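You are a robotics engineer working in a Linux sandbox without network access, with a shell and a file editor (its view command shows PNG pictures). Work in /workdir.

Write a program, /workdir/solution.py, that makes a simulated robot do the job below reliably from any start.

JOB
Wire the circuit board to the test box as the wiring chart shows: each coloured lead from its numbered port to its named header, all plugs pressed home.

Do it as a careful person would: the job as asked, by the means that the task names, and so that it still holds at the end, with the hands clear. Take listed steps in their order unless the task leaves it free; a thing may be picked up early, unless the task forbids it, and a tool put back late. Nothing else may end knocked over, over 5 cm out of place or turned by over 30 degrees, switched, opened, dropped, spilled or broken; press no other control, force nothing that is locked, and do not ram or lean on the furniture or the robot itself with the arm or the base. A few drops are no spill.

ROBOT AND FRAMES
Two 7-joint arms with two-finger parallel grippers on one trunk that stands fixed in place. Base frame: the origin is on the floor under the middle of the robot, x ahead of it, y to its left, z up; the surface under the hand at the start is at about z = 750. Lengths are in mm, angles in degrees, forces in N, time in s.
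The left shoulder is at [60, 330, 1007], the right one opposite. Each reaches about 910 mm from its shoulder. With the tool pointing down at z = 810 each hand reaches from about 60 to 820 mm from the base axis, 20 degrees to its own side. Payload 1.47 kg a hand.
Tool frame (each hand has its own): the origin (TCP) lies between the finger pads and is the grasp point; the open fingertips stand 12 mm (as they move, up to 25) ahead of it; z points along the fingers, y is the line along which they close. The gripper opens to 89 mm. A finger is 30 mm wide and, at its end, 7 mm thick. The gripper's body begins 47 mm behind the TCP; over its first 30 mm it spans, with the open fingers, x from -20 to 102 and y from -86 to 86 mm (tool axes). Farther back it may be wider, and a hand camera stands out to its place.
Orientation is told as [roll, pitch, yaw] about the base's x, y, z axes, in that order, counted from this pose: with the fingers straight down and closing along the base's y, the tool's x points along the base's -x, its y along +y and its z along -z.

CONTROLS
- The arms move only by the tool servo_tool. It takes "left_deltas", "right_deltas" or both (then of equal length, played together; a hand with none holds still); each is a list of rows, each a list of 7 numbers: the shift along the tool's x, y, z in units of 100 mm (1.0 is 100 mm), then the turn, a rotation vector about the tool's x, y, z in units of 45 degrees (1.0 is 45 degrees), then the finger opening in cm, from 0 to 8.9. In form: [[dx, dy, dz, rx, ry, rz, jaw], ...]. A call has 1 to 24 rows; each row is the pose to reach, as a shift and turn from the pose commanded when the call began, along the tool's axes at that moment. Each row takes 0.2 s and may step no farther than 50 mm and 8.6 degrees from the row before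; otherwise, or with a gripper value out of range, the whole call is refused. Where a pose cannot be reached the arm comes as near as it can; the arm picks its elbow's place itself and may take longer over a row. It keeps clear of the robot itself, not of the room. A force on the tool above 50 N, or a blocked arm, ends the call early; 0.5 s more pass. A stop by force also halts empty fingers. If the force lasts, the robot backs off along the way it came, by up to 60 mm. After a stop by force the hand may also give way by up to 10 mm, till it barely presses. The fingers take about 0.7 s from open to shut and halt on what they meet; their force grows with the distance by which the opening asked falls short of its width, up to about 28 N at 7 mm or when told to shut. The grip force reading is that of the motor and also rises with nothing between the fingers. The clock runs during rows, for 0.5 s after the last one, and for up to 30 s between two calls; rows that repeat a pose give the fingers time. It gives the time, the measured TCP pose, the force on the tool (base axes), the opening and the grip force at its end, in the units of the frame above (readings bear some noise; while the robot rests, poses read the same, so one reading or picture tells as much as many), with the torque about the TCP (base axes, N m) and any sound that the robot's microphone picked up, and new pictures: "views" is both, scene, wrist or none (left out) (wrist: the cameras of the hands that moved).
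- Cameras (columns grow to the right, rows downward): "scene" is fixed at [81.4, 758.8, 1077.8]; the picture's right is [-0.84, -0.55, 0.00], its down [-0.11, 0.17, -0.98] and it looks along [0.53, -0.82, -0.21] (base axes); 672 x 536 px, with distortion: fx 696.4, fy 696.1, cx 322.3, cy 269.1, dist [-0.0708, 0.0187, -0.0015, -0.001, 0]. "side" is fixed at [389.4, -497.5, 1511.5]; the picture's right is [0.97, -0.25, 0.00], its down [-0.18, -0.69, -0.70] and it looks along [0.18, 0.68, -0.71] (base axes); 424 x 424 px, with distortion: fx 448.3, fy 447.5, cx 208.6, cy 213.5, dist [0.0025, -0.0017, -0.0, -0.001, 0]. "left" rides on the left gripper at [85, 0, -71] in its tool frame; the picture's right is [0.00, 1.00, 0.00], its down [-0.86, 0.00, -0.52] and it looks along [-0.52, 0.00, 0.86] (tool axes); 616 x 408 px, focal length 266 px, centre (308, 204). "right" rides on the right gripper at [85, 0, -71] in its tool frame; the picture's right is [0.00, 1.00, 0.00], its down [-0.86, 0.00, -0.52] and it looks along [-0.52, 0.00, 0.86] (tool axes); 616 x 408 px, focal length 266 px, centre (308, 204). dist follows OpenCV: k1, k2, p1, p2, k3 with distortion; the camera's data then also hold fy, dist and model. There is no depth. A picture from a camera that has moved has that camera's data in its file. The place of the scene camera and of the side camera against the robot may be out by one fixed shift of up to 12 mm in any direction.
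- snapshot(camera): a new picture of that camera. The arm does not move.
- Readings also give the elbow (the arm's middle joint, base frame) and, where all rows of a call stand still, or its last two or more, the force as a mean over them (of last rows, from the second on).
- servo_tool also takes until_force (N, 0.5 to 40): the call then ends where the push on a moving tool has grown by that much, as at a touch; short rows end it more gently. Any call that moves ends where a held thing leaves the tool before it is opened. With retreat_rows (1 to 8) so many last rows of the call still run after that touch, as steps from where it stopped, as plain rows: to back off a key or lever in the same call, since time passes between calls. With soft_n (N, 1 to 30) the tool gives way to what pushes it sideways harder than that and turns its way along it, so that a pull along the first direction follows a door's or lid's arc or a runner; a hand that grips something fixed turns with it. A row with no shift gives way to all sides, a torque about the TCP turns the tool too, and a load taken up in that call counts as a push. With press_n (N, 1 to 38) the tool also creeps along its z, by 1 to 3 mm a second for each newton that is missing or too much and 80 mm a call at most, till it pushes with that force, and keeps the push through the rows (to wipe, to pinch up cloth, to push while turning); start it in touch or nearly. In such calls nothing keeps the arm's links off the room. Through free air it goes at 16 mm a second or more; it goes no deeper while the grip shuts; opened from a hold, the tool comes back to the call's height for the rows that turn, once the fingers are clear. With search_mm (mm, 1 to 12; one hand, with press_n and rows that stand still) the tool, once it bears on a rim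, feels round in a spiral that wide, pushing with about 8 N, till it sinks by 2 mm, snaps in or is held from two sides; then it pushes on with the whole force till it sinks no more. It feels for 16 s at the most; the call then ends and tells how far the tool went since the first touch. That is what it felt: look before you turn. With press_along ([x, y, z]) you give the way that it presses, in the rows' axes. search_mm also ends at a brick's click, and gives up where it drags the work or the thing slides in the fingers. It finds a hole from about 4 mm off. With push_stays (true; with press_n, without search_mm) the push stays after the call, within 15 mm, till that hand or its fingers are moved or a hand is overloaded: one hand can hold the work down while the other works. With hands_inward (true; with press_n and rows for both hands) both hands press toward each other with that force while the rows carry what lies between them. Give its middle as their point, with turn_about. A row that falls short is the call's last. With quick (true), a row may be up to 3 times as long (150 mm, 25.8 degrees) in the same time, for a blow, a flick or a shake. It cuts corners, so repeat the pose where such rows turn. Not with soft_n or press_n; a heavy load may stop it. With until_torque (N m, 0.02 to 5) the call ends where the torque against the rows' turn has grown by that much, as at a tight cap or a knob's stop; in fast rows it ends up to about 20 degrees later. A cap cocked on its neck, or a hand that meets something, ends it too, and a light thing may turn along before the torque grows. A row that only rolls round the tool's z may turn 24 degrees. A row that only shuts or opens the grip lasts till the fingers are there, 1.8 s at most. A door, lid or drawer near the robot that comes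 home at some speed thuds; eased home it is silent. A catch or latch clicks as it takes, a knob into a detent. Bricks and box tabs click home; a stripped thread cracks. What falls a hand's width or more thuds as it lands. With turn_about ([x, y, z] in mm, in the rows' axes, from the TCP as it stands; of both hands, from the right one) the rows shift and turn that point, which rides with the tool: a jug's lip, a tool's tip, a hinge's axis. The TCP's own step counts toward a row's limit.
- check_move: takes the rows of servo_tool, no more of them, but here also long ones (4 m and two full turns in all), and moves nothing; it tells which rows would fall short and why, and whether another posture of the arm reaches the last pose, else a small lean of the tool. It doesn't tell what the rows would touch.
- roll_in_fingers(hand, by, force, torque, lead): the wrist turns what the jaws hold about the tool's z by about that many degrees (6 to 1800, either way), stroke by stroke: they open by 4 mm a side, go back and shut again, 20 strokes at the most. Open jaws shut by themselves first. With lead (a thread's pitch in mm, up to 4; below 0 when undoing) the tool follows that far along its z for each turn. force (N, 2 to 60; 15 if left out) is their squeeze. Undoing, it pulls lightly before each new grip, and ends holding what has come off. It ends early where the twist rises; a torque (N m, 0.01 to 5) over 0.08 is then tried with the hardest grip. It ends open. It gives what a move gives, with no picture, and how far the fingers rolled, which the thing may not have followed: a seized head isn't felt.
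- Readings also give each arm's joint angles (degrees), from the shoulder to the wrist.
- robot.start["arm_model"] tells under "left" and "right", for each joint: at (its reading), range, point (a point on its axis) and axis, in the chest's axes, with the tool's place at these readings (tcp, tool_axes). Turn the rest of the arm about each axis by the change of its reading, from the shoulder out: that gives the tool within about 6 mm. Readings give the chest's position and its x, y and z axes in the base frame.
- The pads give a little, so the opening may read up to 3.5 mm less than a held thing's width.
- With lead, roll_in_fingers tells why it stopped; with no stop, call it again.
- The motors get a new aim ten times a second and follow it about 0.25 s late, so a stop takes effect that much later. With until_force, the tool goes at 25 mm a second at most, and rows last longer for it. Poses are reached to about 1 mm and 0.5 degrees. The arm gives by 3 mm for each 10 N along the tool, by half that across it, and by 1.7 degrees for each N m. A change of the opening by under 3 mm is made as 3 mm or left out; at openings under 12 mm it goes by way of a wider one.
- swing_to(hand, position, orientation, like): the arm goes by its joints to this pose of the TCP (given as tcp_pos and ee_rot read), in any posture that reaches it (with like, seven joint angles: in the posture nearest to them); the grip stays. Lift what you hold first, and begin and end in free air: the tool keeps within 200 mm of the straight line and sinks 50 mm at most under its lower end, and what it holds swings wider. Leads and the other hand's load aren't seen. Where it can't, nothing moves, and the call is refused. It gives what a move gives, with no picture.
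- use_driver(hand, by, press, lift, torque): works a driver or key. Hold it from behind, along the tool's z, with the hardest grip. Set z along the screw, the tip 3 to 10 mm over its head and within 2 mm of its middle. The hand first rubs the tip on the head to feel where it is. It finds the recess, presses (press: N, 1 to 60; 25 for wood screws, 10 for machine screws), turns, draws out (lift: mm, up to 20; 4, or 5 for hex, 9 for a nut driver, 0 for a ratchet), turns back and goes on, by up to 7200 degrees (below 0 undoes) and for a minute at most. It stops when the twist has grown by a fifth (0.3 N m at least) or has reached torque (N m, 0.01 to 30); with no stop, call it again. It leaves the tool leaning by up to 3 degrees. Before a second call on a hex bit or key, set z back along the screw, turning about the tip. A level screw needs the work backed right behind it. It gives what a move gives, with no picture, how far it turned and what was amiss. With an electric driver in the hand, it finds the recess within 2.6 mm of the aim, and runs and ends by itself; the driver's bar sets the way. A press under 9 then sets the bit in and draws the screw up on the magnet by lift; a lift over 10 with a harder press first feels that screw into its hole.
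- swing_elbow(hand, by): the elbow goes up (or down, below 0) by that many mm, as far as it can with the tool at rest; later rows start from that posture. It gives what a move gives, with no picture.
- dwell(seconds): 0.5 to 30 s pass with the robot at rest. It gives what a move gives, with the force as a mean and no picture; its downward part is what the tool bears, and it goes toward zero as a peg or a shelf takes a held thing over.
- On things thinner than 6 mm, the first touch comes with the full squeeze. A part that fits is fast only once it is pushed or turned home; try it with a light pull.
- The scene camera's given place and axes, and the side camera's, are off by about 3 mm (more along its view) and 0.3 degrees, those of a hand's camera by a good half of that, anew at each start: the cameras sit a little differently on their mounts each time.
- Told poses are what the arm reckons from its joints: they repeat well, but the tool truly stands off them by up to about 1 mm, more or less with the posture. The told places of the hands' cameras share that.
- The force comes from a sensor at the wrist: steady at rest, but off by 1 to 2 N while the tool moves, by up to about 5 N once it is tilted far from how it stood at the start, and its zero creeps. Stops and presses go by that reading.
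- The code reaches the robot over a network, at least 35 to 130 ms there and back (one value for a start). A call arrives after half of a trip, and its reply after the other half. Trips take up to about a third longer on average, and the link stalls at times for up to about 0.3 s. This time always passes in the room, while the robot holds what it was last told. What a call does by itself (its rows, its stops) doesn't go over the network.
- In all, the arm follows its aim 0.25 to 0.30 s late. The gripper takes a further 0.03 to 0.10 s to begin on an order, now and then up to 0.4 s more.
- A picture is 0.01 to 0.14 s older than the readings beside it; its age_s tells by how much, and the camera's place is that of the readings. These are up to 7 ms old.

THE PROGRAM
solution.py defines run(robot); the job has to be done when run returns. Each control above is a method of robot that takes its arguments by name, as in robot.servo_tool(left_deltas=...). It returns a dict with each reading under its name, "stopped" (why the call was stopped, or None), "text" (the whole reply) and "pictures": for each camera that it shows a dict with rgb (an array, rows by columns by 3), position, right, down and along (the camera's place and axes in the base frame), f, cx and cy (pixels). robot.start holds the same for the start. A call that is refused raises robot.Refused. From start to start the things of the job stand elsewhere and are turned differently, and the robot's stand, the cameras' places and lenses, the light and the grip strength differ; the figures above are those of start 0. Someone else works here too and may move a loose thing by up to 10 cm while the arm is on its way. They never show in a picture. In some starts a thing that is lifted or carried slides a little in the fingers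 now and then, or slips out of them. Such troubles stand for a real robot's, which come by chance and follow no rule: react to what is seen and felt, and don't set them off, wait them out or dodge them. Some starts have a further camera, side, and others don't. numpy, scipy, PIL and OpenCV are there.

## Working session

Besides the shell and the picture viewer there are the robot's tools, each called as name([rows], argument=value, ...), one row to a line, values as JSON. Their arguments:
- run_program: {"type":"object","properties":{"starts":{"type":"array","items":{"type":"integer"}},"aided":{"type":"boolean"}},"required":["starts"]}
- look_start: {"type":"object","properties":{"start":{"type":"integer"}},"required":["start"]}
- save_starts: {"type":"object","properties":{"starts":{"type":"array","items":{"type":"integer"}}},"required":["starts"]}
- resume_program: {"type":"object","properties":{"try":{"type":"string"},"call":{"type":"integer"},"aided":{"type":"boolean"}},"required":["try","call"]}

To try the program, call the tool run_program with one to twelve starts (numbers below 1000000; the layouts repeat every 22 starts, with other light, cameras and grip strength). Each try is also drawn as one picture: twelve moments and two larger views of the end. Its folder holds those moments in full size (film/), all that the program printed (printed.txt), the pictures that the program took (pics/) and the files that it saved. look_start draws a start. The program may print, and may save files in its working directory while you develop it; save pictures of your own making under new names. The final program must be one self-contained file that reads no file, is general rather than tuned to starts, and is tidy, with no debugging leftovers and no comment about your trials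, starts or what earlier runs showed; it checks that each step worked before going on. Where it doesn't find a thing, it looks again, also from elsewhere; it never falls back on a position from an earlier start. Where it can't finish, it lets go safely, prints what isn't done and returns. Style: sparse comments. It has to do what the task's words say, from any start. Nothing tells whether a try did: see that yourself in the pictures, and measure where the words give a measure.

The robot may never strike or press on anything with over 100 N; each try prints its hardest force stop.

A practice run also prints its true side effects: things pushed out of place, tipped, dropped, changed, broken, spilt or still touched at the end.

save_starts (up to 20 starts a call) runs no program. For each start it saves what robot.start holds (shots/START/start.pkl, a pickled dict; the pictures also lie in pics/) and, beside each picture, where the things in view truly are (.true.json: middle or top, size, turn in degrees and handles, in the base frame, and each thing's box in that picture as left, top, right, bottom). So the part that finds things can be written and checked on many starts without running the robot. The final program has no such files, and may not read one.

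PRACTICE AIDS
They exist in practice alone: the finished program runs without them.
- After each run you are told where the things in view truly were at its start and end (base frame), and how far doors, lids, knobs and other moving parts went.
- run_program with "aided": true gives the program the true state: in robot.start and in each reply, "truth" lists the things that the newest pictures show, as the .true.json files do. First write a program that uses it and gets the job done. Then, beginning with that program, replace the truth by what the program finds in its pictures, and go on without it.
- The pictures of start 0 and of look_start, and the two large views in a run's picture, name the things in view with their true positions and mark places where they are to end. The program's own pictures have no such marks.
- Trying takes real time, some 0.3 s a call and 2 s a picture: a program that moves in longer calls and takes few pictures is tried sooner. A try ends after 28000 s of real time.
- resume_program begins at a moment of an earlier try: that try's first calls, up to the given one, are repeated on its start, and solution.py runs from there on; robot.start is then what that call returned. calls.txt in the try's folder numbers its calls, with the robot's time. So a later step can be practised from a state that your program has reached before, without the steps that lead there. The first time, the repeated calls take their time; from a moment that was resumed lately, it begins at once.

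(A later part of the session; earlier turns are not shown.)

```bash
cd /workdir && cat src/g_act.py
```

```text
# Camera places for a survey of the left half (x, y, z, pitch, roll); the right half mirrors them.
SURVEYS = (((70, 125, 300, 18, 10), (-170, 130, 270, 42, 10), (-20, 250, 300, 25, 22), (210, 140, 300, 3, 8)),
           ((20, 130, 290, 25, 6), (-140, 200, 280, 36, 18), (150, 240, 290, 12, 24), (225, 105, 290, -3, 2)))
# Where the nose feels for the mouth, round the place that the cameras give (tool x and y).
PROBES = ((0, 0), (1.8, 0), (-1.8, 0), (0, 1.7), (0, -1.7), (1.8, 1.7), (-1.8, -1.7), (1.8, -1.7), (-1.8, 1.7),
          (3.6, 0), (-3.6, 0))
IDLE_JAW = 32
MAX_STEPS = 60


class Setback(Exception):
    pass


@dataclass
class Load:
    hand: str
    plug: Plug
    grip: Grips
    hang: np.ndarray


class Job:
    def __init__(self, robot):
        self.robot, self.rig = robot, Rig(robot)
        self.pressed, self.seated, self.setbacks = set(), [], Setbacks()
        self.scene = self.planner = self.load = None

    def look(self, hand):
        view = self.rig.view(hand)
        view.share = self.rig.calibration.register(view)
        return view

    def as_told(self, view, pose):
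        """The pose to ask for so that the hand that took this view truly gets to the given one."""
        return chain(self.rig.pose(view.hand), chain(inverse(view.tool), pose))

    def rest(self, hand):
        """A pose beside the bench with the arm well forward, away from its shoulder's dead point."""
        for outward in range(0, 90, 5):
            p = self.rig.arms[hand].points[0] + turn(UP, SIDE[hand] * outward) @ [560, 0, 60]
            pose = self.rig.calibration.to_fixture(p, tool_pose(180))
            if SIDE[hand] * pose[0][1] > 470:
                break
        return pose

    def go(self, goals, **options):
        """Move empty hands through their stops."""
        stopped = self.rig.play({hand: self.rig.route(hand, stops) for hand, stops in goals.items()}, **options)
        log('go', stopped, *[f'{h[0]} {self.rig.pose(h)[0] - s[-1][0]} {np.degrees(self.rig.angles(h)).round()}' for h, s in goals.items()])  # dev
        return not stopped and all(self.is_at(hand, stops[-1]) for hand, stops in goals.items())

    def is_at(self, hand, pose, within=4):
        p, R = self.rig.pose(hand)
        return norm(p - pose[0]) < within and np.degrees(norm(rotvec(R.T @ pose[1]))) < within

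    def way(self, hand, goal):
        """Stops that take an empty hand over the cords to its goal."""
        here = self.rig.pose(hand)
        height = max(self.scene.top(here[0], goal[0]) + 45 if self.scene else 0, 170)
        raised = [(p + unit(UP - R[:, 2]) * (height - p[2]), R) for p, R in (here, goal) if p[2] < height - 15]
        return raised + [goal]

    def park(self, *hands):
        self.go({hand: self.way(hand, self.rest(hand)) for hand in hands})
        for hand in hands:
            if self.rig.is_twisted(hand) or not self.is_at(hand, self.rest(hand), 10):
                log('untwist', hand, np.degrees(self.rig.angles(hand)))  # dev
                with contextlib.suppress(self.robot.Refused):
                    self.rig.untwist(hand, self.rest(hand))

    def find_fixture(self):
        rig = self.rig
        rig.calibration = Calibration()
        views = [rig.view(hand) for hand in HANDS]
        rig.jaw = dict.fromkeys(HANDS, IDLE_JAW)
        middle = np.clip(np.mean([rig.pose(hand)[0][1] for hand in HANDS]), -250, 250)
        for x, y, spread in ((420, middle, 190), (480, 0, 300), (380, 250, 200), (380, -250, 200)):
            self.go({hand: [(np.array([x, y + SIDE[hand] * spread, 1060]), tool_pose(180, 38))] for hand in HANDS},
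                    hold=1, look=True)
            views = [rig.view(hand) for hand in HANDS] + views[:2]
            calibration = calibrate(views)
            if calibration:
                rig.calibration = calibration
                return True
        return False

    def station(self, hand, side, x, y, z, pitch, roll):
        """The pose nearest to a survey station on this side that the arm reaches, or None."""
        place = np.array([x, side * y, z])
        outward = unit((place - self.rig.calibration.to_fixture(self.rig.arms[hand].points[0])[0]) * [1, 1, 0])
        changes = list(itertools.product((0, -30, 30, -60, 60), (0, -7, 7)))
        poses = [camera_at(place + outward * shift, turn(EX, -side * roll) @ tool_pose(180, pitch + lean))
                 for shift, lean in changes]
        cost = self.rig.reach_cost(hand, *map(np.array, zip(*poses))) * 0.5 + np.abs(changes) @ [0.04, 0.15]
        return poses[cost.argmin()] if np.isfinite(cost.min()) else None

    def survey(self, stations):
        """Look at the whole bench afresh; tells whether the fixture was where it is believed to be."""
        rig, views, spare = self.rig, [], []
        rig.jaw = dict.fromkeys(HANDS, IDLE_JAW)
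        for station in stations:
            goals = {hand: self.station(hand, SIDE[hand], *station) for hand in HANDS}
            spare += [(OTHER[hand], self.station(OTHER[hand], SIDE[hand], *station)) for hand in HANDS if not goals[hand]]
            if any(goals.values()):
                self.go({hand: self.way(hand, goals[hand] or self.rest(hand)) for hand in HANDS}, hold=1, look=True)
                views += [self.look(hand) for hand in HANDS if goals[hand]]
        for hand, pose in spare:
            if pose:
                self.go({hand: [pose], OTHER[hand]: [self.rest(OTHER[hand])]}, hold=1, look=True)
                views.append(self.look(hand))
        twisted = list(filter(rig.is_twisted, HANDS))
        if twisted:
            self.park(*twisted)
        log('shares', np.array([v.share for v in views]))  # dev
        if sum(view.share > 0.3 for view in views) < 3:
            return False
        self.scene = self.planner = None
        self.scene = Scene(views, self.seated, self.pressed)
        self.seated = [plug.socket for plug in self.scene.plugs if plug.socket]
        self.planner = Planner(rig, self.scene, self.setbacks)
        log('survey', [len(self.scene.lead(c)) for c in range(6)], len(self.seated), [s.name for s in self.pressed if s not in self.seated])  # dev
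        keep('scene', dict(views=views, state=rig.calibration.state, plugs=self.scene.plugs, cords=self.scene.cords))  # dev
        return True

    def carry(self, *stops, force=7.0, tries=3):
        """Move the load; where its cord snags, ease off and try again from higher up."""
        rig, hand = self.rig, self.load.hand
        for attempt in range(tries):
            start = rig.pose(hand)
            stopped = rig.move(hand, *stops, until_force=force + 2.5 * attempt)
            log('carry', stopped, rig.pose(hand)[0] - stops[-1][0], rig.force(hand), rig.opening(hand), np.degrees(rig.angles(hand)).round())  # dev
            if not stopped and self.is_at(hand, stops[-1], 8):
                return
            if rig.opening(hand) < self.load.grip.width[0] - 4 or attempt == tries - 1:
                break
            p, R = rig.pose(hand)
            if stopped:
                slack = p + unit(start[0] - p) * min(25, norm(start[0] - p))
                stops = (slack, R), (slack + UP * 25, R), stops[-1]
            else:
                with contextlib.suppress(self.robot.Refused):
                    rig.reading = self.robot.swing_elbow(hand=hand, by=150)
                stops = stops[-1:]
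        raise Setback('the lead could not be carried')

    def transport(self, goal):
        """Carry the load over the other cords, as high as its own allows."""
        here, plug = self.rig.pose(self.load.hand), self.load.plug
        anchor, height = self.planner.anchor(plug), self.scene.top(here[0], goal[0], plug.colour) + 65
        stops = []
        for p, R in (here, goal) if norm(here[0] - goal[0]) > 30 else ():
            if p[2] < height - 15:
                raised = p + unit(UP - 0.5 * R[:, 2]) * (height - p[2])
                while norm(raised - anchor) > CORD_REACH and norm(raised - p) > 30:
                    raised += (p - raised) * 0.1
                stops.append((raised, R))
        self.carry(*stops, goal)

    def approach(self, step, opening):
        hand = step.hand
        self.rig.jaw[hand] = opening
        if not self.go({hand: self.way(hand, shifted(step.pose, -UP * 70)), OTHER[hand]: [self.rest(OTHER[hand])]},
                       hold=2, look=True):
            raise Setback('the hand did not get there')
        return self.look(hand)

    def descend(self, hand, goal, force):
        """Bring the open fingers in; gives how far short they stay (tool axes)."""
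        self.rig.move(hand, shifted(goal, -UP * 40))
        stopped = self.rig.move(hand, goal, until_force=force)
        short = (goal[0] - self.rig.pose(hand)[0]) @ goal[1]
        log('  down', stopped, short, self.rig.force(hand))  # dev
        return short

    def lift(self, height):
        p, R = self.rig.pose(self.load.hand)
        self.carry((p + unit(UP - R[:, 2]) * height, R))

    def pick(self, pick):
        """Look again from close by and take the plug."""
        rig, hand, plug = self.rig, pick.hand, pick.plug
        view = self.approach(pick, pick.opening)
        near = Patches([view], plug.colour, plug.pos)
        fit = near.rate(plug.pos[None], plug.axes[None])[1][0] if near.count else 0
        pos, axes, _ = Patches(self.scene.views + [view] * 2, plug.colour, plug.pos).polish(
            plug.pos[None], plug.axes[None], (1.6, 1.2, 1.2, 0.8))
        log('  near', view.share, 'fit', fit, plug.fit, (pos[0] - plug.pos) @ plug.axes, np.degrees(rotvec(plug.axes.T @ axes[0])))  # dev
        keep('near', dict(views=[view], plug=plug))  # dev
        if fit < (-0.3 if plug.colour == WHITE else 0.2):
            raise Setback('the plug has moved')
        short = self.descend(hand, self.as_told(view, chain((pos[0], axes[0]), pick.grip.single())), 6.0)
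        grip = Grips(plug.colour, *shifted(pick.grip.single(), -short))
        if grip.area[0] < 30:
            raise Setback('something lies under the fingers')
        rig.move(hand, jaw=0, hold=2)
        log('  shut', rig.opening(hand), grip.width, grip.area, rig.force(hand), rig.reading['stopped'])  # dev
        if not -3.5 < rig.opening(hand) - grip.width[0] < 4.5:
            raise Setback('the fingers missed the plug')
        self.load = Load(hand, plug, grip, self.planner.hang(plug, pick.pose[1]))
        self.lift(35)

    def tug(self, tug):
        """Take a lead by its cord and lay its end out in the open."""
        rig, hand = self.rig, tug.hand
        view = self.approach(tug, Planner.CORD_OPENING)
        self.descend(hand, self.as_told(view, shifted(tug.pose, UP * 3)), 3.0)
        rig.move(hand, jaw=0, hold=2, look=True)
        log('  cord', rig.opening(hand), rig.force(hand))  # dev
        if rig.opening(hand) < 0.3:
            raise Setback('the fingers missed the cord')
        self.load = Load(hand, tug.plug, tug.grip, -EX)
        self.lift(60)
        self.lay_down()

    def lay_down(self):
        """Put the load on free ground, or as near to it as its cord allows."""
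        hand, grip = self.load.hand, self.load.grip
        pose = self.planner.laying(hand, self.load.plug, grip)
        log('lay down', pose and pose[0])  # dev
        with contextlib.suppress(Setback):
            if pose:
                self.transport((pose[0] + UP * 25, pose[1]))
                self.carry(pose, force=4.0, tries=1)
        p, R = self.rig.pose(hand)
        if p[2] > 90:
            self.rig.move(hand, (np.array([max(p[0], -60), p[1], 80]), R), until_force=4.0)
        self.let_go(hand, self.rig.opening(hand) + 14)

    def measure(self, views):
        """Find the load in these views, the first being the holder's, and renew its grip."""
        tool, grip = views[0].tool, self.load.grip
        expected = chain(tool, inverse(grip.single()))
        slack = self.rig.opening(views[0].hand) - grip.width[0]
        if slack < -4:
            raise Setback('the plug has slipped out')
        plug = fit_held(views, grip.colour, expected, tool, abs(slack) < 0.7)
        log('  held', np.array([v.share for v in views]), slack, 'fit', plug.fit, plug.gain, (plug.pos - expected[0]) @ tool[1], np.degrees(rotvec(plug.axes @ expected[1].T)) @ tool[1])  # dev
        keep('held', dict(views=views, plug=plug, expected=expected, snug=abs(slack) < 0.7))  # dev
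        self.load.grip = Grips(grip.colour, *chain(inverse(plug.pose), tool))
        return plug

    def hand_over(self, to_seat):
        """Let the other hand take the plug; where it can't, the load stays as it is, measured anew."""
        rig, load = self.rig, self.load
        hand, taker = load.hand, OTHER[load.hand]
        plan = self.planner.handover(hand, load.plug, load.grip, to_seat)
        if not plan:
            raise Setback('the other hand cannot take the plug')
        log('handover', plan.cost, plan.plug[0], plan.plug[1][:, 2], 'entry', plan.entry, 'area', plan.grip.area, plan.grip.angle(), plan.grip.width)  # dev
        self.transport(chain(plan.plug, load.grip.single()))
        rig.jaw[taker] = Planner.TAKE_OPENING
        goal = chain(plan.plug, plan.grip.single())
        if not self.go({taker: [shifted(goal, plan.entry - UP * back) for back in (110, 35)], hand: [rig.pose(hand)]},
                       hold=1, look=True):
            raise Setback('the hands did not meet')
        views = [self.look(hand), self.look(taker)]
        seen = self.measure(views)
        takes = [(grip.area[0] - between(seen.axes @ grip.axes[0, :, 2], goal[1][:, 2]) * 3 - cost * 60, grip)
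                 for grip, entry, cost in self.planner.takes(load.grip, to_seat) if (entry == plan.entry).all()
                 and between(grip.axes[0, :, 0], plan.grip.axes[0, :, 0]) < 15]
        if takes:
            grip = max(takes, key=lambda take: take[0])[1]
            if self.take(taker, self.as_told(views[1], chain(seen.pose, grip.single())), plan.entry, grip):
                self.let_go(hand, load.grip.width[0] + 16)
                self.load = Load(taker, load.plug, grip, -EX * np.sign(plan.entry[0]))
                self.park(hand)
                return
        self.let_go(taker, Planner.TAKE_OPENING)
        self.park(taker)

    def take(self, hand, goal, entry, grip):
        rig = self.rig
        rig.move(hand, shifted(goal, entry))
        stopped = rig.move(hand, goal, until_force=5.0, hold=1)
        log('  in', stopped, (goal[0] - rig.pose(hand)[0]) @ goal[1], grip.area)  # dev
        if not self.is_at(hand, goal, 3):
            return False
        if not self.is_at(hand, goal, 0.8):
            rig.move(hand, goal, until_force=3.0, hold=1)
        rig.move(hand, jaw=0, hold=3)
        log('  took', rig.opening(hand), grip.width, rig.force(hand), rig.reading['stopped'])  # dev
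        return -2.5 < rig.opening(hand) - grip.width[0] < 4.5

    def watch_poses(self, hand, place):
        """Places, best first, from which this hand's camera sees a held plug's lean, clear of the other hand."""
        other = self.rig.pose(OTHER[hand])
        side = self.rig.calibration.axes()[1] * SIDE[hand]
        poses, cost = [], []
        for bearing, tilt, distance, twist in itertools.product(range(-20, 81, 20), (45, 60), (170, 230, 320), (90, 0, -90)):
            z = turn(UP, SIDE[hand] * bearing) @ turn(np.cross(UP, side), tilt) @ -UP
            poses.append((place - z * distance, frame(np.cross(z, UP), z) @ turn(UP, twist)))
            cost.append(distance / 100 + (twist == 0) * 0.5 + 3 * max(0, 0.65 - abs(z @ other[1][:, 1])) - tilt / 60
                        + max(0, bearing - 30) / 60)
        p, R = (np.array(a) for a in zip(*poses))
        cloud = carried(hand_cloud(IDLE_JAW)[::3], (p, R))
        gap = box_distance(carried(cloud.reshape(-1, 3), inverse(other)), gripper_boxes(30)[8:]).reshape(len(p), -1).min(1)
        cost = np.where((gap < 50) | (GROUND.room(cloud, (4,))[:, 0] < 50), np.inf, cost) + self.rig.reach_cost(hand, p, R)
        cords = self.scene.cords_near(place, 400)[0]
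        cost += np.sqrt(cords_within(cords, (p + R[:, :, 2] * 40, R), IDLE_JAW)) * 0.5
        cost += norm(rotvec(R @ self.rig.pose(hand)[1].T)) * 0.3
        best = []
        while len(best) < 2 and np.isfinite(cost.min()):
            best.append(poses[cost.argmin()])
            cost += 1.5 * (np.abs(R[:, :, 1] @ best[0][1][:, 1]) < 0.7)
            cost[between(R[:, :, 2], best[0][1][:, 2]) < 30] = np.inf
        return best

    def watch(self, hand, poses):
        views = []
        self.rig.jaw[hand] = IDLE_JAW
        for pose in poses:
            stops = [pose] if norm(self.rig.pose(hand)[0] - pose[0]) < 30 else self.way(hand, pose)
            self.go({hand: stops, OTHER[hand]: [self.rig.pose(OTHER[hand])]}, hold=1, look=True)
            views.append(self.look(hand))
        return views

    def insert(self, target):
        """Bring the load over its socket, measure it there and press it home."""
        load, blocked = self.load, False
        hand, watcher = load.hand, OTHER[load.hand]
        log('seat', hand, target.socket.name, 'tool', chain(target.pose, load.grip.single())[1][:, ::2].T.round(2).tolist())  # dev
        for attempt in range(4):
            self.transport(chain((target.pos + UP * (NOSE + 20), target.axes), load.grip.single()))
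            poses = self.watch_poses(watcher, target.socket.mouth + UP * 20)
            views = self.watch(watcher, poses[:2 if attempt else 1])
            views.insert(0, self.look(hand))
            before = load.grip
            self.measure(views)
            cost = self.planner.seat_cost(hand, load.plug, load.grip, target, load.hang, least_area=45)[0]
            log('  area', load.grip.area, 'angle', load.grip.angle(), 'cost', cost)  # dev
            if not np.isfinite(cost):
                break
            if between(before.axes[0, :, 2], load.grip.axes[0, :, 2]) > 12 and attempt < 3:
                continue
            goal = self.as_told(views[0], chain(target.pose, load.grip.single()))
            if attempt:
                self.sweep(goal, target, blocked)
            outcome = self.press(goal, PROBES if attempt else PROBES[:7])
            blocked = outcome == 'blocked'
            if outcome == 'home':
                self.pressed.add(target.socket)
                self.seated.append(target.socket)
                self.let_go(hand, load.grip.width[0] + 7)
                return
        self.park(watcher)

    def sweep(self, goal, target, blocked):
        """Wipe the nose across the socket's mouth where a cord lies over it."""
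        cords = self.scene.cords_near(target.socket.mouth, 30)[0] - target.socket.mouth
        cords = cords[(norm(cords[:, :2]) < 18) & (cords[:, 2] > -2)]
        if len(cords) < 3 and not blocked:
            return
        across = target.axes[:, 0]
        if len(cords) >= 3:
            across = np.r_[np.linalg.eigh(np.cov(cords[:, :2].T))[1][:, 0], 0]
            across *= np.sign(cords.mean(0) @ across) or 1
        p, R = goal
        log('  sweep', across)  # dev
        for side, height in ((-16, 12), (-16, 2.2), (16, 2.2), (0, 2.2)):
            self.rig.move(self.load.hand, (p + across * side + UP * (NOSE + height), R), until_force=4.0)

    def press(self, goal, probes):
        """Feel the nose into the mouth and push it home; gives 'home', 'blocked' or 'missed'."""
        rig, hand, (p, R) = self.rig, self.load.hand, goal
        sideways = frame(R[:, 1], UP)[:, :2]
        for offset in probes:
            spot = p + sideways @ offset
            rig.move(hand, (spot + UP * (NOSE + 3), R), step=15, hold=2)
            if not self.is_at(hand, (spot + UP * (NOSE + 3), R), 0.9):
                rig.move(hand, (spot + UP * (NOSE + 3), R), step=15, hold=1)
            free = rig.force(hand)
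            rig.move(hand, (spot + UP * 3, R), step=1.5, until_force=3.0)
            self.trail = []  # dev
            home = self.push(goal, free)
            height = rig.pose(hand)[0][2] - p[2]
            log('  probe', offset, (rig.pose(hand)[0] - p)[:2] @ sideways[:2], *self.trail, f'{height:.1f}', free, rig.opening(hand))  # dev
            for _ in range(4):
                if (rig.force(hand) - free)[2] > 3:
                    rig.bear(hand, R, free + UP)
            if home:
                return 'home'
            rig.move(hand, (np.r_[rig.pose(hand)[0][:2], max(p[2] + NOSE, rig.pose(hand)[0][2]) + 3], R))
            if not NOSE - 2.5 < height < NOSE + 2:
                return 'blocked' if height > NOSE else 'missed'
        return 'missed'

    def push(self, goal, free):
        """Push harder for as long as the plug sinks; tells whether it snapped home."""
        rig, hand, (p, R) = self.rig, self.load.hand, goal
        lowest, stalled = rig.pose(hand)[0][2], 0
        self.trail.append(f'{lowest - p[2]:.1f}')  # dev
        for force in range(7, 30, 4):
            rig.bear(hand, R, free + UP * force)
            level = rig.pose(hand)[0][2]
            self.trail.append(f'{level - p[2]:.1f}@{(rig.force(hand) - free)[2]:.0f}/{norm((rig.force(hand) - free)[:2]):.0f}' + 'SNAP' * rig.heard('snap'))  # dev
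            if rig.heard('snap', 'click'):
                rig.bear(hand, R, free + UP * max(force, 18))
                return True
            lowest, stalled = (level, 0) if level < lowest - 0.3 else (lowest, stalled + 1)
            if stalled == 2 or level < p[2] - 3.5:
                break
        return False

    def let_go(self, hand, opening):
        """Open the fingers and draw them out above the cords, stepping away from any that hold them."""
        rig = self.rig
        rig.move(hand, jaw=opening, hold=2)
        if self.load and self.load.hand == hand:
            self.load = None
        free, (p, R) = rig.force(hand), shifted(rig.pose(hand), -UP * 70)
        stops = [(p, R), (p + unit(UP - R[:, 2]) * max(70, 170 - p[2]), R)]
        for way in (EX, -EX, EY, -EY, EX, -EX):
            stopped = rig.move(hand, *stops, until_force=4.0)
            log('  let go', stopped, rig.force(hand) - free, rig.pose(hand)[0])  # dev
            if not stopped:
                rig.move(hand, jaw=max(opening, IDLE_JAW), look=True)  # dev
                return
            here, pull = rig.pose(hand), (rig.force(hand) - free) @ R * [1, 1, 0]
            if 'force' in stopped:
                aside = R @ unit(pull + way) * 22
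                back = shifted(here, UP * min(10, norm(here[0] - p - R[:, 2] * 70)))
                rig.move(hand, back, (back[0] + aside, R), until_force=4.0)
                stops = [(stop + aside, R) for stop, _ in stops]
            if (stops[0][0] - here[0]) @ R[:, 2] > 0:
                stops = stops[-1:]

    def deliver(self, way):
        """Hand the load over as often as its grip calls for, and seat it."""
        for _ in range(5):
            load = self.load
            costs = self.planner.ways(load.hand, load.plug, load.grip, load.hang)
            way = min(costs, key=lambda name: costs[name][0] - 2 * (name == way) + 6 * (name == 'shift' != way))
            log('way', way, {k: round(float(v[0]), 1) for k, v in costs.items()})  # dev
            if way == 'shift':
                break
            if way == 'direct':
                grip = load.grip
                self.insert(self.planner.seats(load.hand, load.plug, load.grip, load.hang)[0].plug)
                if not self.load:
                    return
                if norm(load.grip.pos - grip.pos)[0] < 4:
                    break
            else:
                self.hand_over(way == 'pass')
            way = None
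        raise Setback('the plug was not seated')

    def recover(self):
        """Leave both hands empty and clear."""
        rig = self.rig
        holder = self.load and self.load.hand
        for hand in HANDS:
            if hand != holder and not self.is_at(hand, self.rest(hand), 20):
                self.let_go(hand, max(rig.opening(hand) + 10, 20))
                if holder:
                    self.park(hand)
        if holder and rig.opening(holder) > 0.3:
            self.lay_down()
        elif holder:
            self.let_go(holder, IDLE_JAW)

    def perform(self, step):
        try:
            if isinstance(step, Tug):
                self.tug(step)
            else:
                self.pick(step)
                self.deliver(step.way)
                return
        except (Setback, self.robot.Refused) as reason:
            log('SETBACK', reason)  # dev
            self.recover()
        self.setbacks.picks.append(step)

    def work(self):
        lost, idle = True, 0
        for count in range(MAX_STEPS):
            if lost and not self.find_fixture():
                return
            lost = not self.survey(SURVEYS[count % 2])
            if lost:
                continue
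            if len(self.seated) == len(SOCKETS):
                return
            step = self.planner.best()
            log('STEP', count, describe(step), np.sort([o.cost for o in self.planner.options])[:8])  # dev
            idle = 0 if step else idle + 1
            if idle > 3:
                return
            if step:
                self.perform(step)


def run(robot):
    job = Job(robot)
    job.work()
    job.park(*HANDS)
    missing = [f'{COLOURS[socket.colour]} plug in {socket.name}' for socket in SOCKETS if socket not in job.seated]
    print('Not done: ' + ', '.join(missing) if missing else 'All six leads are wired and pressed home.')
```

```bash
cd /workdir && cat src/e_scene.py
```

```text
def carve(views, low, high, cell=2.0):
    """Points of this region that the views agree on, with their colours and scores."""
    xs, ys, zs = (np.arange(a, b, cell) for a, b in zip(low, high))
    codes = np.zeros(256, np.uint32)
    codes[:HIDDEN] = 16 ** np.arange(HIDDEN, dtype=np.uint32)
    layers = []
    for view in views:
        classify(view)
        labels = view.labels.copy()
        rim = grow(labels < NOTHING, 1) & ((labels == NOTHING) | (labels == UNSURE))
        labels[rim] = UNSURE
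        rise = np.clip(view.pos[2] + view.depth * pixel_rays(view)[..., 2], 0, 255)
        labels[(view.ground == GROUNDS.index('chart')) & (rise > 30) & (labels < NOTHING)] = UNSURE
        layers.append(np.dstack([labels, rise.astype(np.uint8)]))
    found = []
    for z in zs:
        tally = np.zeros((len(xs), len(ys)), np.uint32)
        for view, layer in zip(views, layers):
            if view.pos[2] < z + 30:
                continue
            K = np.array([[view.f, 0, view.centre[0]], [0, view.f, view.centre[1]], [0, 0, 1]])
            H = K @ view.axes.T @ np.stack([EY * cell, EX * cell, [xs[0], ys[0], z] - view.pos], 1)
            seen = cv2.warpPerspective(layer, H, (len(ys), len(xs)), borderValue=(HIDDEN, 0),
                                       flags=cv2.INTER_NEAREST | cv2.WARP_INVERSE_MAP)
            tally += codes[seen[..., 0]] * (seen[..., 1] <= z + 1)
        i, j = np.nonzero(tally & 0xEEEEEE)
        votes = (tally[i, j, None] >> (4 * np.arange(8, dtype=np.uint32))) & 15
        colour, yes = votes[:, :6].argmax(1), votes[:, :6].max(1).astype(float)
        rest = votes.sum(1) - yes - votes[:, NOTHING]
        score = yes - 1.6 * votes[:, NOTHING] - 0.35 * rest
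        ok = score >= np.where(colour == WHITE, 2.2, 1.6)
        cells = np.column_stack([xs[i], ys[j], np.full(len(i), z), colour, score])[ok]
        found.append(cells[z > GROUND.at(cells, 0) - 0.5])
    found = np.concatenate(found)
    points, colours, scores = found[:, :3], found[:, 3].astype(int), found[:, 4]
    foremost = np.zeros(len(points))
    for view in views:
        u, v = np.clip(view.project(points).round().astype(int), 0, np.array(view.labels.shape[::-1]) - 1).T
        own = view.labels[v, u] == colours
        best = np.zeros(view.labels.shape, np.float32)
        np.maximum.at(best, (v[own], u[own]), scores[own])
        foremost += own & (scores >= 0.66 * cv2.dilate(best, np.ones((3, 3)))[v, u])
    keep = foremost >= 2
    return points[keep], colours[keep], scores[keep]


def bench_heights():
    x, y = np.arange(-400, 500)[:, None], np.arange(-600, 600)
    height = np.where(np.abs(y) < 260, np.clip((x - CHART_FOOT) / CHART_LEAN, 0, 300), 0).astype(np.float32)
    height[x[:, 0] < TABLE_EDGE - 6] = -200
    height[:, np.abs(y) > 405] = 110
    for box in PART_BOXES:
        inside = (x >= box[0, 0]) & (x <= box[1, 0]) & (y >= box[0, 1]) & (y <= box[1, 1])
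        height[inside] = np.maximum(height[inside], box[1, 2])
    return height


class Terrain:
    """Heights of the bench and of some plugs round a place, widened by several margins."""
    BENCH, CORNER = bench_heights(), np.array([-400, -600])
    MARGINS = (0, 1, 2, 4, 8)

    def __init__(self, plugs=(), middle=(50, 0), reach=600):
        first = np.maximum(np.round(middle[:2]).astype(int) - reach - self.CORNER, 0)
        self.low = first + self.CORNER
        self.heights = [self.BENCH[first[0]:first[0] + 2 * reach, first[1]:first[1] + 2 * reach].copy()]
        for plug in plugs:
            if np.abs(plug.pos[:2] - middle[:2]).max() < reach - 25:
                points = plug.solid()
                np.maximum.at(self.heights[0], self.cells(points), points[:, 2])
        self.heights += [cv2.dilate(self.heights[0], cv2.getStructuringElement(cv2.MORPH_ELLIPSE, (2 * m + 1,) * 2))
                         for m in self.MARGINS[1:]]

    def cells(self, points):
        index = np.clip((points[..., :2] - self.low + 0.5).astype(int), 0, np.array(self.heights[0].shape) - 1)
        return index[..., 0], index[..., 1]

    def at(self, points, level):
        return self.heights[level][self.cells(points)]

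    def room(self, points, levels):
        """Per set of points (last but one axis): its least height over the terrain, for some of the margins."""
        cells = self.cells(points)
        return np.stack([(points[..., 2] - self.heights[level][cells]).min(-1) for level in levels], -1)


GROUND = Terrain()


def lattice(box, pitch):
    spans = [np.linspace(a, b, max(2, math.ceil((b - a) / pitch) + 1)) for a, b in zip(*box)]
    return np.stack(np.meshgrid(*spans, indexing='ij'), -1).reshape(-1, 3)


def body_half(colour):
    return np.array([THICK / 2, WIDTH[colour] / 2, BODY])


def plug_boxes(colour):
    half = body_half(colour)
    nose = [[-3, 3 - half[1], BODY], [3, half[1] - 3, BODY + NOSE]]
    return np.array([[-half, half], nose, [[-2.5, -2.5, -BODY - RELIEF], [2.5, 2.5, -BODY]]])


def skin(box, pitch):
    points = lattice(box, pitch)
    return points[box_distance(points, box[None])[:, 0] > -1e-6]


@functools.cache
def plug_skin(colour):
    return np.concatenate([skin(box, 0.7) for box in plug_boxes(colour)])


@dataclass(eq=False)
class Plug:
    colour: int
    pos: np.ndarray
    axes: np.ndarray
    fit: float = 0.0
    gain: float = 0.0
    doubt: float = 0.0
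    socket: Socket = None

    @property
    def pose(self):
        return self.pos, self.axes

    def solid(self):
        return plug_skin(self.colour) @ self.axes.T + self.pos

    def distance(self, points):
        return box_distance((points - self.pos) @ self.axes, plug_boxes(self.colour)).min(-1)

    def along(self, distance):
        return self.pos + self.axes[:, 2] * distance


def box_edges(box, count):
    middle, half = box.mean(0), (box[1] - box[0]) / 2
    rows = []
    for axis, s1, s2 in itertools.product(range(3), (1, -1), (1, -1)):
        along, n1, n2 = np.roll(np.eye(3), -axis, 0) * [[1], [s1], [s2]]
        rows += [[middle + half * (along * t + n1 + n2), along, n1, n2]
                 for t in np.linspace(-1, 1, 2 * count + 1)[1::2]]
    return np.float32(rows).transpose(1, 0, 2)


def box_faces(box, count):
    """Points on a box's faces, their normals and the area that each stands for."""
    middle, half = box.mean(0), (box[1] - box[0]) / 2
    spots = np.linspace(-1, 1, 2 * count + 1)[1::2]
    points, normals, areas = [], [], []
    for axis, side, a, b in itertools.product(range(3), (1, -1), spots, spots):
        normal, e1, e2 = np.roll(np.eye(3), -axis, 0)
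        points.append(middle + half * (normal * side + e1 * a + e2 * b))
        normals.append(normal * side)
        areas.append(4 * (half @ e1) * (half @ e2) / count ** 2)
    return np.array(points), np.array(normals), np.array(areas)


def crosses(box, start, end):
    """Whether the segments from start to end pass through the box."""
    slabs = (box[0] - start) / (end - start + 1e-9), (box[1] - start) / (end - start + 1e-9)
    near, far = np.minimum(*slabs).max(-1), np.maximum(*slabs).min(-1)
    return (near < far) & (far > 0.02) & (near < 1)


def sinking(points):
    """How deep each point lies in the table or fixture, and the way out."""
    offset = points[..., None, :] - SOLIDS.mean(1)
    gap = np.abs(offset) - (SOLIDS[:, 1] - SOLIDS[:, 0]) / 2
    part = gap.max(-1).argmin(-1)[..., None, None]
    gap, offset = (np.take_along_axis(a, part, -2)[..., 0, :] for a in (gap, offset))
    return np.maximum(-gap.max(-1), 0), np.eye(3)[gap.argmax(-1)] * np.sign(offset)


class Patches:
    """What several views show round one place, resampled to one scale and stacked for batched lookups."""

    def __init__(self, views, colour, middle, scale=1.4, layers=lying_layers):
        self.size = size = int(76 * scale)
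        self.boxes = plug_boxes(colour)
        self.hull = np.concatenate([corners(self.boxes[0]), corners(self.boxes[1])[1::2]])
        regions, pictures, matrices, cameras, weights = [], [], [], [], []
        for view in views:
            depth, uv = view.depth_of(middle), view.project(middle)
            if depth < 40 or (uv < -10).any() or (uv > np.array(view.rgb.shape[1::-1]) + 10).any():
                continue
            classify(view)
            zoom = scale * depth / view.f
            M = np.diag([zoom, zoom, 1.0])
            M[:2, 2] = size / 2 - zoom * uv
            patch = np.dstack([cv2.warpAffine(layer.astype(np.float32), M[:2], (size, size))
                               for layer in layers(view, colour)])
            patch[[0, -1]] = patch[:, [0, -1]] = 0
            K = np.array([[view.f, 0, view.centre[0]], [0, view.f, view.centre[1]], [0, 0, 1]])
            regions.append(patch[..., :4])
            pictures.append(patch[..., 4:])
            matrices.append(M @ K @ view.axes.T)
            cameras.append(view.pos)
            weights.append(min(2.5, 300 / depth))
        self.count = len(cameras)
        if self.count:
            self.regions, self.pictures = np.concatenate(regions), np.concatenate(pictures)
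            self.pictures[..., :3] = np.sqrt(self.pictures[..., :3] + 10)
            self.soft = self.regions.copy()
            self.soft[..., 0] = cv2.GaussianBlur(self.regions[..., 0], (0, 0), scale * 0.9)
            self.matrices, self.cameras = np.float32(matrices), np.float32(cameras)
            self.weights = np.array(weights)[:, None, None]

    def pixels(self, points):
        """Stacked pixel and depth for points whose first axis runs over the views."""
        rays = points.reshape(len(points), -1, 3).astype(np.float32) - self.cameras[:, None]
        local = rays @ self.matrices.transpose(0, 2, 1)
        uv = np.clip(local[..., :2] / local[..., 2:], 0, self.size - 1)
        uv[..., 1] += np.arange(self.count)[:, None] * self.size
        shape = (self.count, *points.shape[1:-1])
        return uv.reshape(*shape, 2), local[..., 2].reshape(shape)

    def look(self, points, pos, axes, image):
        """Evidence, brightness, visibility and bareness at plug points, for each view and pose."""
        uv, depth = self.pixels((points @ axes.transpose(0, 2, 1) + pos[:, None])[None])
        values = sample(image, uv)
        values[..., 2] = values[..., 2] > depth - 4
        return values * values[..., 2:3]

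    def eyes(self, pos, axes):
        return np.einsum('vhi,hij->vhj', self.cameras[:, None] - pos, axes)[:, :, None].astype(np.float32)

    def edges(self, edges, eye):
        """Per edge point: on how many visible faces it lies, its outward normal across the ray, its length seen."""
        points, along, n1, n2 = edges
        faces = (((eye - points) * n1).sum(-1) > 0).astype(int) + (((eye - points) * n2).sum(-1) > 0)
        normal = np.cross(unit(eye - points), along)
        length = norm(normal)
        normal *= (np.where((normal * (n1 + n2)).sum(-1) < 0, -1, 1) / (length + 1e-6))[..., None]
        return faces, normal, length

    def shift(self, pos, axes, points, normal, weight, push, hold):
        """One least-squares step of each pose; hold(pos, axes) gives further rows, weights and pushes."""
        J = np.concatenate([normal, np.cross(points, normal) / 12], -1)
        seen = [np.moveaxis(a, 0, 1).reshape(len(pos), -1, *a.shape[3:]) for a in (J, weight * self.weights, push)]
        J, weight, push = (np.concatenate(pair, 1) for pair in zip(seen, hold(pos, axes)))
        Jt = (J * weight[..., None]).transpose(0, 2, 1)
        step = np.linalg.solve(Jt @ J + 0.4 * np.eye(6), Jt @ push[..., None])[..., 0]
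        return pos + np.einsum('hij,hj->hi', axes, step[:, :3]), axes @ spin(step[:, 3:] / 12)

    def resting(self, pos, axes):
        depth, out = sinking(self.hull @ axes.transpose(0, 2, 1) + pos[:, None])
        out = out @ axes
        return np.concatenate([out, np.cross(self.hull, out) / 12], -1), (depth > 0) * 6.0, np.minimum(depth, 3)

    def settle(self, pos, axes, strides, nosed=True, hold=None):
        """Move the bodies until their outlines lie on the colour's border."""
        edges = box_edges(self.boxes[0], 2)
        for stride in strides:
            values, eye = self.look(edges[0], pos, axes, self.soft), self.eyes(pos, axes)
            faces, normal, length = self.edges(edges, eye)
            weight = (faces == 1) * length * values[..., 2]
            if nosed:
                weight *= ~crosses(self.boxes[1] + [[-1], [1]], edges[0], eye)
            pos, axes = self.shift(pos, axes, edges[0], normal, weight, values[..., 0] * stride,
                                   hold or self.resting)
        return pos, axes

    def polish(self, pos, axes, reaches, hold=None):
        """Move the plugs onto the nearest sharp edges; also gives how strong these are."""
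        body, nose = box_edges(self.boxes[0], 3), box_edges(self.boxes[1], 2)
        nose = nose[:, nose[0, :, 2] > BODY + 0.1]
        edges = np.concatenate([body, nose], 1)
        points, is_nose = edges[0], np.arange(edges.shape[1]) >= body.shape[1]
        for reach in reaches:
            eye = self.eyes(pos, axes)
            faces, normal, length = self.edges(edges, eye)
            covered = np.where(is_nose, crosses(self.boxes[0], points, eye) | (faces == 2),
                               crosses(self.boxes[1], points, eye) | crosses(self.boxes[2], points, eye))
            steps = np.arange(-reach - 0.8, reach + 0.81, 0.4, dtype=np.float32)
            line = points[:, None] + normal[..., None, :] * steps[:, None]
            line = line.reshape(self.count, len(pos), -1, 3) @ axes.transpose(0, 2, 1) + pos[:, None]
            values = sample(self.pictures, self.pixels(line)[0]).reshape(*faces.shape, len(steps), 4)
            slope = norm(values[..., 4:, :3] - values[..., :-4, :3])
            near = slope * np.exp(-0.5 * (steps[2:-2] / reach) ** 2)
            sharp = (near / (near.max(-1, keepdims=True) + 1e-6)) ** 6 + 1e-9
            offset = (sharp * slope ** 2 * steps[2:-2]).sum(-1) / ((sharp * slope ** 2).sum(-1) + 1e-9)
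            weight = (faces > 0) * ~covered * length * (values[..., 3].min(-1) > 0.5)
            weight *= self.look(points, pos, axes, self.regions)[..., 2]
            strength = np.minimum(slope[..., slope.shape[-1] // 2] / 2.5, 1)
            trust = np.minimum(near.max(-1) / 2, 1) ** 2 / (1 + (offset / (0.6 * reach)) ** 2)
            pos, axes = self.shift(pos, axes, points, normal, weight * trust, offset * 1.3, hold or self.resting)
        return pos, axes, ((strength - 0.3) * weight * self.weights).sum((0, 2))

    def rate(self, pos, axes):
        """Per pose: the area of matching colour that it explains, and the share of its body that matches."""
        eye = self.eyes(pos, axes)
        parts = []
        for k, count in enumerate((5, 2, 2)):
            points, normals, areas = box_faces(self.boxes[k], count)
            area = np.maximum((unit(eye - points) * normals).sum(-1), 0) * areas * self.weights
            parts.append((area * ~crosses(self.boxes[0 if k else 1], points, eye),
                          self.look(points, pos, axes, self.regions)))
        (body, on_body), (nose, on_nose), (relief, on_relief) = parts
        explained = (body * on_body[..., 0]).sum((0, 2))
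        dark = np.clip((0.8 - on_nose[..., 1]) * 5, -1, 1) * on_nose[..., 3] - np.maximum(on_nose[..., 0], 0)
        gain = explained + (nose * dark).sum((0, 2)) * 0.7 + (relief * (on_relief[..., 0] + 0.3)).sum((0, 2))
        tail = -UP * (BODY + RELIEF + np.array([[1.5], [4]]))
        gain += (self.look(tail, pos, axes, self.regions)[..., 0] * self.weights).sum((0, 2)) * 6
        sunk = sinking(self.hull @ axes.transpose(0, 2, 1) + pos[:, None])[0].max(1)
        gain -= np.maximum(sunk - 1, 0) * 12 * self.weights.sum()
        return gain, explained / ((body * np.abs(on_body[..., 0])).sum((0, 2)) + 150)


SOLIDS = np.concatenate([[[[TABLE_EDGE, -500, -50], [500, 500, 0]]],
                         [[[*box[0, :2], -50], box[1]] for box in PART_BOXES[:4]]])
FLIPS = spin(np.array([[0, 0, 0], [np.pi, 0, 0], [np.pi / 2, 0, 0], [-np.pi / 2, 0, 0]]))
STARTS = np.array([turn(UP, yaw) @ turn(EY, tilt) @ turn(UP, roll)
                   for tilt, yaws, rolls in ((90, range(0, 180, 30), (0, 90)), (50, range(0, 360, 60), (0, 90)),
                                             (0, range(0, 180, 45), (0,)))
                   for yaw in yaws for roll in rolls])


def unlike(axes, other, degrees):
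    return ((between(axes[:, :, 2], other[:, 2]) > degrees)
            | (np.abs(axes[:, :, 1] @ other[:, 1]) < math.cos(math.radians(degrees))))


def best_few(pos, axes, gain, count):
    chosen, gain = [], gain.copy()
    while len(chosen) < count and gain.max() > -np.inf:
        k = gain.argmax()
        chosen.append(k)
        gain[~unlike(axes, axes[k], 12) & (norm(pos - pos[k]) < 3)] = -np.inf
    return pos[chosen], axes[chosen]


def fit_plug(views, colour, seed, known=None):
    """The plug pose near seed that explains the views best; doubt tells how near an unlike pose comes."""
    patches = Patches(views, colour, seed)
    if patches.count < 2:
        return None
    pos, axes = patches.settle(np.tile(seed, (len(STARTS), 1)), STARTS, (4, 4, 4, 3, 3), nosed=False)
    pos, axes = np.repeat(pos, 2, 0), (axes[:, None] @ FLIPS[:2]).reshape(-1, 3, 3)
    pos, axes = best_few(pos, axes, patches.rate(pos, axes)[0], 6)
    variants = np.concatenate([FLIPS, FLIPS[:2] @ turn(UP, 90)])
    pos, axes = np.repeat(pos, len(variants), 0), (axes[:, None] @ variants).reshape(-1, 3, 3)
    pos, axes = patches.settle(pos, axes, (3, 3, 3, 2, 2, 2, 1.5))
    pos, axes = best_few(pos, axes, patches.rate(pos, axes)[0], 7)
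    if known:
        pos, axes = np.concatenate([pos, [known.pos]]), np.concatenate([axes, [known.axes]])
    pos, axes, sharpness = patches.polish(pos, axes, (2.4, 2, 1.6, 1.2, 1.2, 0.8))
    gain, fit = patches.rate(pos, axes)
    gain += 5 * sharpness
    k = gain.argmax()
    rival = max(gain[unlike(axes, axes[k], 30)], default=0)
    return Plug(colour, pos[k], axes[k], fit[k], gain[k] / patches.weights.sum(), rival / max(gain[k], 1))


def fit_held(views, colour, expected, tool, snug):
    """The pose of a plug in the fingers, near the expected one; snug tells that it lies flat between the pads."""
    patches = Patches(views, colour, expected[0], 2.0, functools.partial(held_layers, views[0].hand))
    if not patches.count:
        return Plug(colour, *expected)
    closing = tool[1][:, 1]
    normal = np.round(closing @ expected[1] * 0.71)
    firm = 12.0 if snug else 0.3

    def hold(pos, axes):
        y, none = closing @ axes, np.zeros((len(pos), 3))
        J = np.concatenate([np.c_[y, none][:, None], np.tile(np.eye(6)[[3, 4, 5, 0, 1, 2, 3, 4, 5]], (len(pos), 1, 1))], 1)
        push = np.c_[(tool[0] - pos) @ closing, np.cross(normal, y) * 12, np.einsum('hi,hij->hj', expected[0] - pos, axes),
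                     rotvec(axes.transpose(0, 2, 1) @ expected[1]) * 12]
        return J, np.tile(np.r_[firm / 3, firm * (1 - np.abs(normal)), [0.12] * 6], (len(pos), 1)), push

    tries = np.array(list(itertools.product((0, -7, 7), (0, -7, 7), (0, -0.5, 0.5))))
    pos, axes = expected[0] + tries[:, :2] @ tool[1][:, ::2].T, spin(closing * tries[:, 2:]) @ expected[1]
    pos, axes = patches.settle(pos, axes, (3, 3, 3, 2, 2, 1.5), hold=hold)
    pos, axes = best_few(pos, axes, patches.rate(pos, axes)[0], 5)
    pos, axes = np.concatenate([pos, [expected[0]]]), np.concatenate([axes, [expected[1]]])
    pos, axes, sharpness = patches.polish(pos, axes, (2.4, 2, 1.6, 1.2, 1.2, 0.8), hold)
    gain, fit = patches.rate(pos, axes)
    gain = (gain + 8 * sharpness) / patches.weights.sum()
    k = (gain - 3 * norm(pos - expected[0]) - 0.6 * between(axes[:, :, 2], expected[1][:, 2])).argmax()
    return Plug(colour, pos[k], axes[k], fit[k], gain[k])


def lumps(points, count):
    """Middles of the thickest spots in a cloud of 2 mm cells."""
    if len(points) < 60:
        return []
    tree = cKDTree(points)
    probes = points[::max(1, len(points) // 2500)]
    bulk = tree.query_ball_point(probes, 7.5, return_length=True).astype(float)
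    seeds = []
    while len(seeds) < count and bulk.max() > 75:
        seed = probes[bulk.argmax()]
        for _ in range(2):
            seed = points[tree.query_ball_point(seed, 11)].mean(0)
        seeds.append(seed)
        bulk[(norm(probes - seed) < 16) | (np.arange(len(bulk)) == bulk.argmax())] = 0
    return seeds


def seated_plug(socket, side=1):
    return Plug(socket.colour, socket.mouth + UP * BODY, frame(socket.wide * side, -UP), socket=socket)


def is_seated(plug, socket):
    offset = plug.pos - seated_plug(socket).pos
    return (norm(offset[:2]) < 3.2 and -3 < offset[2] < 2.1 and between(plug.axes[:, 2], -UP) < 13
            and abs(plug.axes[:, 1] @ socket.wide) > 0.96)


def find_plugs(views, colour, points, seated, pressed):
    """Both plugs of a lead, as far as they show; seated lists the sockets that should hold one, pressed those that did."""
    plugs = []
    for socket in seated:
        plug = seated_plug(socket)
        patches = Patches(views, colour, plug.pos)
        if patches.count < 2:
            plugs.append(plug)
            continue
        pos, axes, _ = patches.polish(plug.pos[None], plug.axes[None], (2, 1.6, 1.2, 1.2))
        gain, fit = patches.rate(pos, axes)
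        seen = Plug(colour, pos[0], axes[0], fit[0], gain[0] / patches.weights.sum(), socket=socket)
        log('   seated?', socket.name, seen.pos - plug.pos, between(seen.axes[:, 2], -UP), seen.fit, seen.gain)  # dev
        if seen.fit > -0.2 and (seen.fit < 0.3 or is_seated(seen, socket)):
            plugs.append(plug)
    loose = []
    for plug in plugs:
        points = points[plug.distance(points) > 4]
    for seed in lumps(points, 4 - len(plugs)) if len(plugs) < 2 else ():
        if any(plug.distance(seed) < 3 for plug in loose):
            continue
        plug = fit_plug(views, colour, seed)
        if plug and plug.fit > 0.35 and plug.gain > 90:
            loose.append(plug)
    for plug in sorted(loose, key=lambda p: -p.gain * p.fit):
        if len(plugs) < 2 and all(norm(plug.pos - other.pos) > 11 for other in plugs):
            plug.socket = next((s for s in pressed if s.colour == colour and is_seated(plug, s)), None)
            plugs.append(plug)
    return plugs


def unexplained(points, plugs, views):
    """Which points show their colour also where no plug's body lies on the line of sight."""
    keep = np.ones(len(points), bool)
    for plug in plugs:
        near = np.nonzero(norm(points - plug.pos) < 50)[0]
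        local, body = (points[near] - plug.pos) @ plug.axes, plug_boxes(plug.colour)[0] + [[-1.5], [1.5]]
        votes = np.zeros(len(near))
        for view in views:
            eye = (view.pos - plug.pos) @ plug.axes
            shows = sample((view.labels == plug.colour).astype(np.uint8), view.project(points[near]))
            votes += shows * ~crosses(body, eye, eye + (local - eye) * 2)
        keep[near] &= (votes >= 2) & (box_distance(local, body[None])[:, 0] > 1.5)
    return keep


def centre_line(points, scores):
    """A cord's cloud thinned to points some 3 mm apart on its middle, without stray bits."""
    if len(points) < 10:
        return np.zeros((0, 3))
    tree = cKDTree(points)
    line = points[np.unique(np.floor(points / 3.5), axis=0, return_index=True)[1]]
    for _ in range(2):
        distance, index = tree.query(line, min(48, len(points)))
        weight = np.exp(-0.5 * (distance / 3) ** 2) * scores[index] ** 2 + 1e-9
        line = (points[index] * weight[..., None]).sum(1) / weight.sum(1, keepdims=True)
    tree, free = cKDTree(line), np.ones(len(line), bool)
    for k in np.argsort(-weight.sum(1)):
        if free[k]:
            free[tree.query_ball_point(line[k], 2.6)] = False
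            free[k] = True
    line = line[free]
    line = line[np.argsort(norm(line))[:500]]
    groups = csgraph.connected_components(links(line, 9))[1]
    return line[np.bincount(groups)[groups] >= 5]


def links(points, reach):
    i, j = cKDTree(points).query_pairs(reach, output_type='ndarray').T
    return csr_matrix((norm(points[i] - points[j]) + 1e-3, (i, j)), shape=(len(points),) * 2)


class Scene:
    """The plugs and cords that a set of views shows."""

    def __init__(self, views, seated, pressed):
        self.views = views
        points, colours, scores = carve(views, (-180, -340, 1), (260, 350, 200))
        self.plugs = [plug for c in range(6) for plug in
                      find_plugs(views, c, points[colours == c], [s for s in seated if s.colour == c], pressed)]
        self.cords = []
        for c in range(6):
            keep = colours == c
            keep[keep] = unexplained(points[keep], self.lead(c), views)
            self.cords.append(centre_line(points[keep], scores[keep]))

    def lead(self, colour):
        return [plug for plug in self.plugs if plug.colour == colour]

    def cords_near(self, place, reach):
        points = np.concatenate(self.cords)
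        colours = np.repeat(np.arange(6), [len(cord) for cord in self.cords])
        near = norm(points - place) < reach
        return points[near], colours[near]

    def top(self, start, end, without=None):
        """The height of the cords along a way."""
        points = np.concatenate([[[*end[:2], 60]]] + [cord for c, cord in enumerate(self.cords) if c != without])
        near = cKDTree(np.linspace(start[:2], end[:2], 12)).query(points[:, :2])[0] < 60
        return points[near, 2].max()

    def terrain(self, place, without=None):
        return Terrain([plug for plug in self.plugs if plug is not without], place, 200)
```

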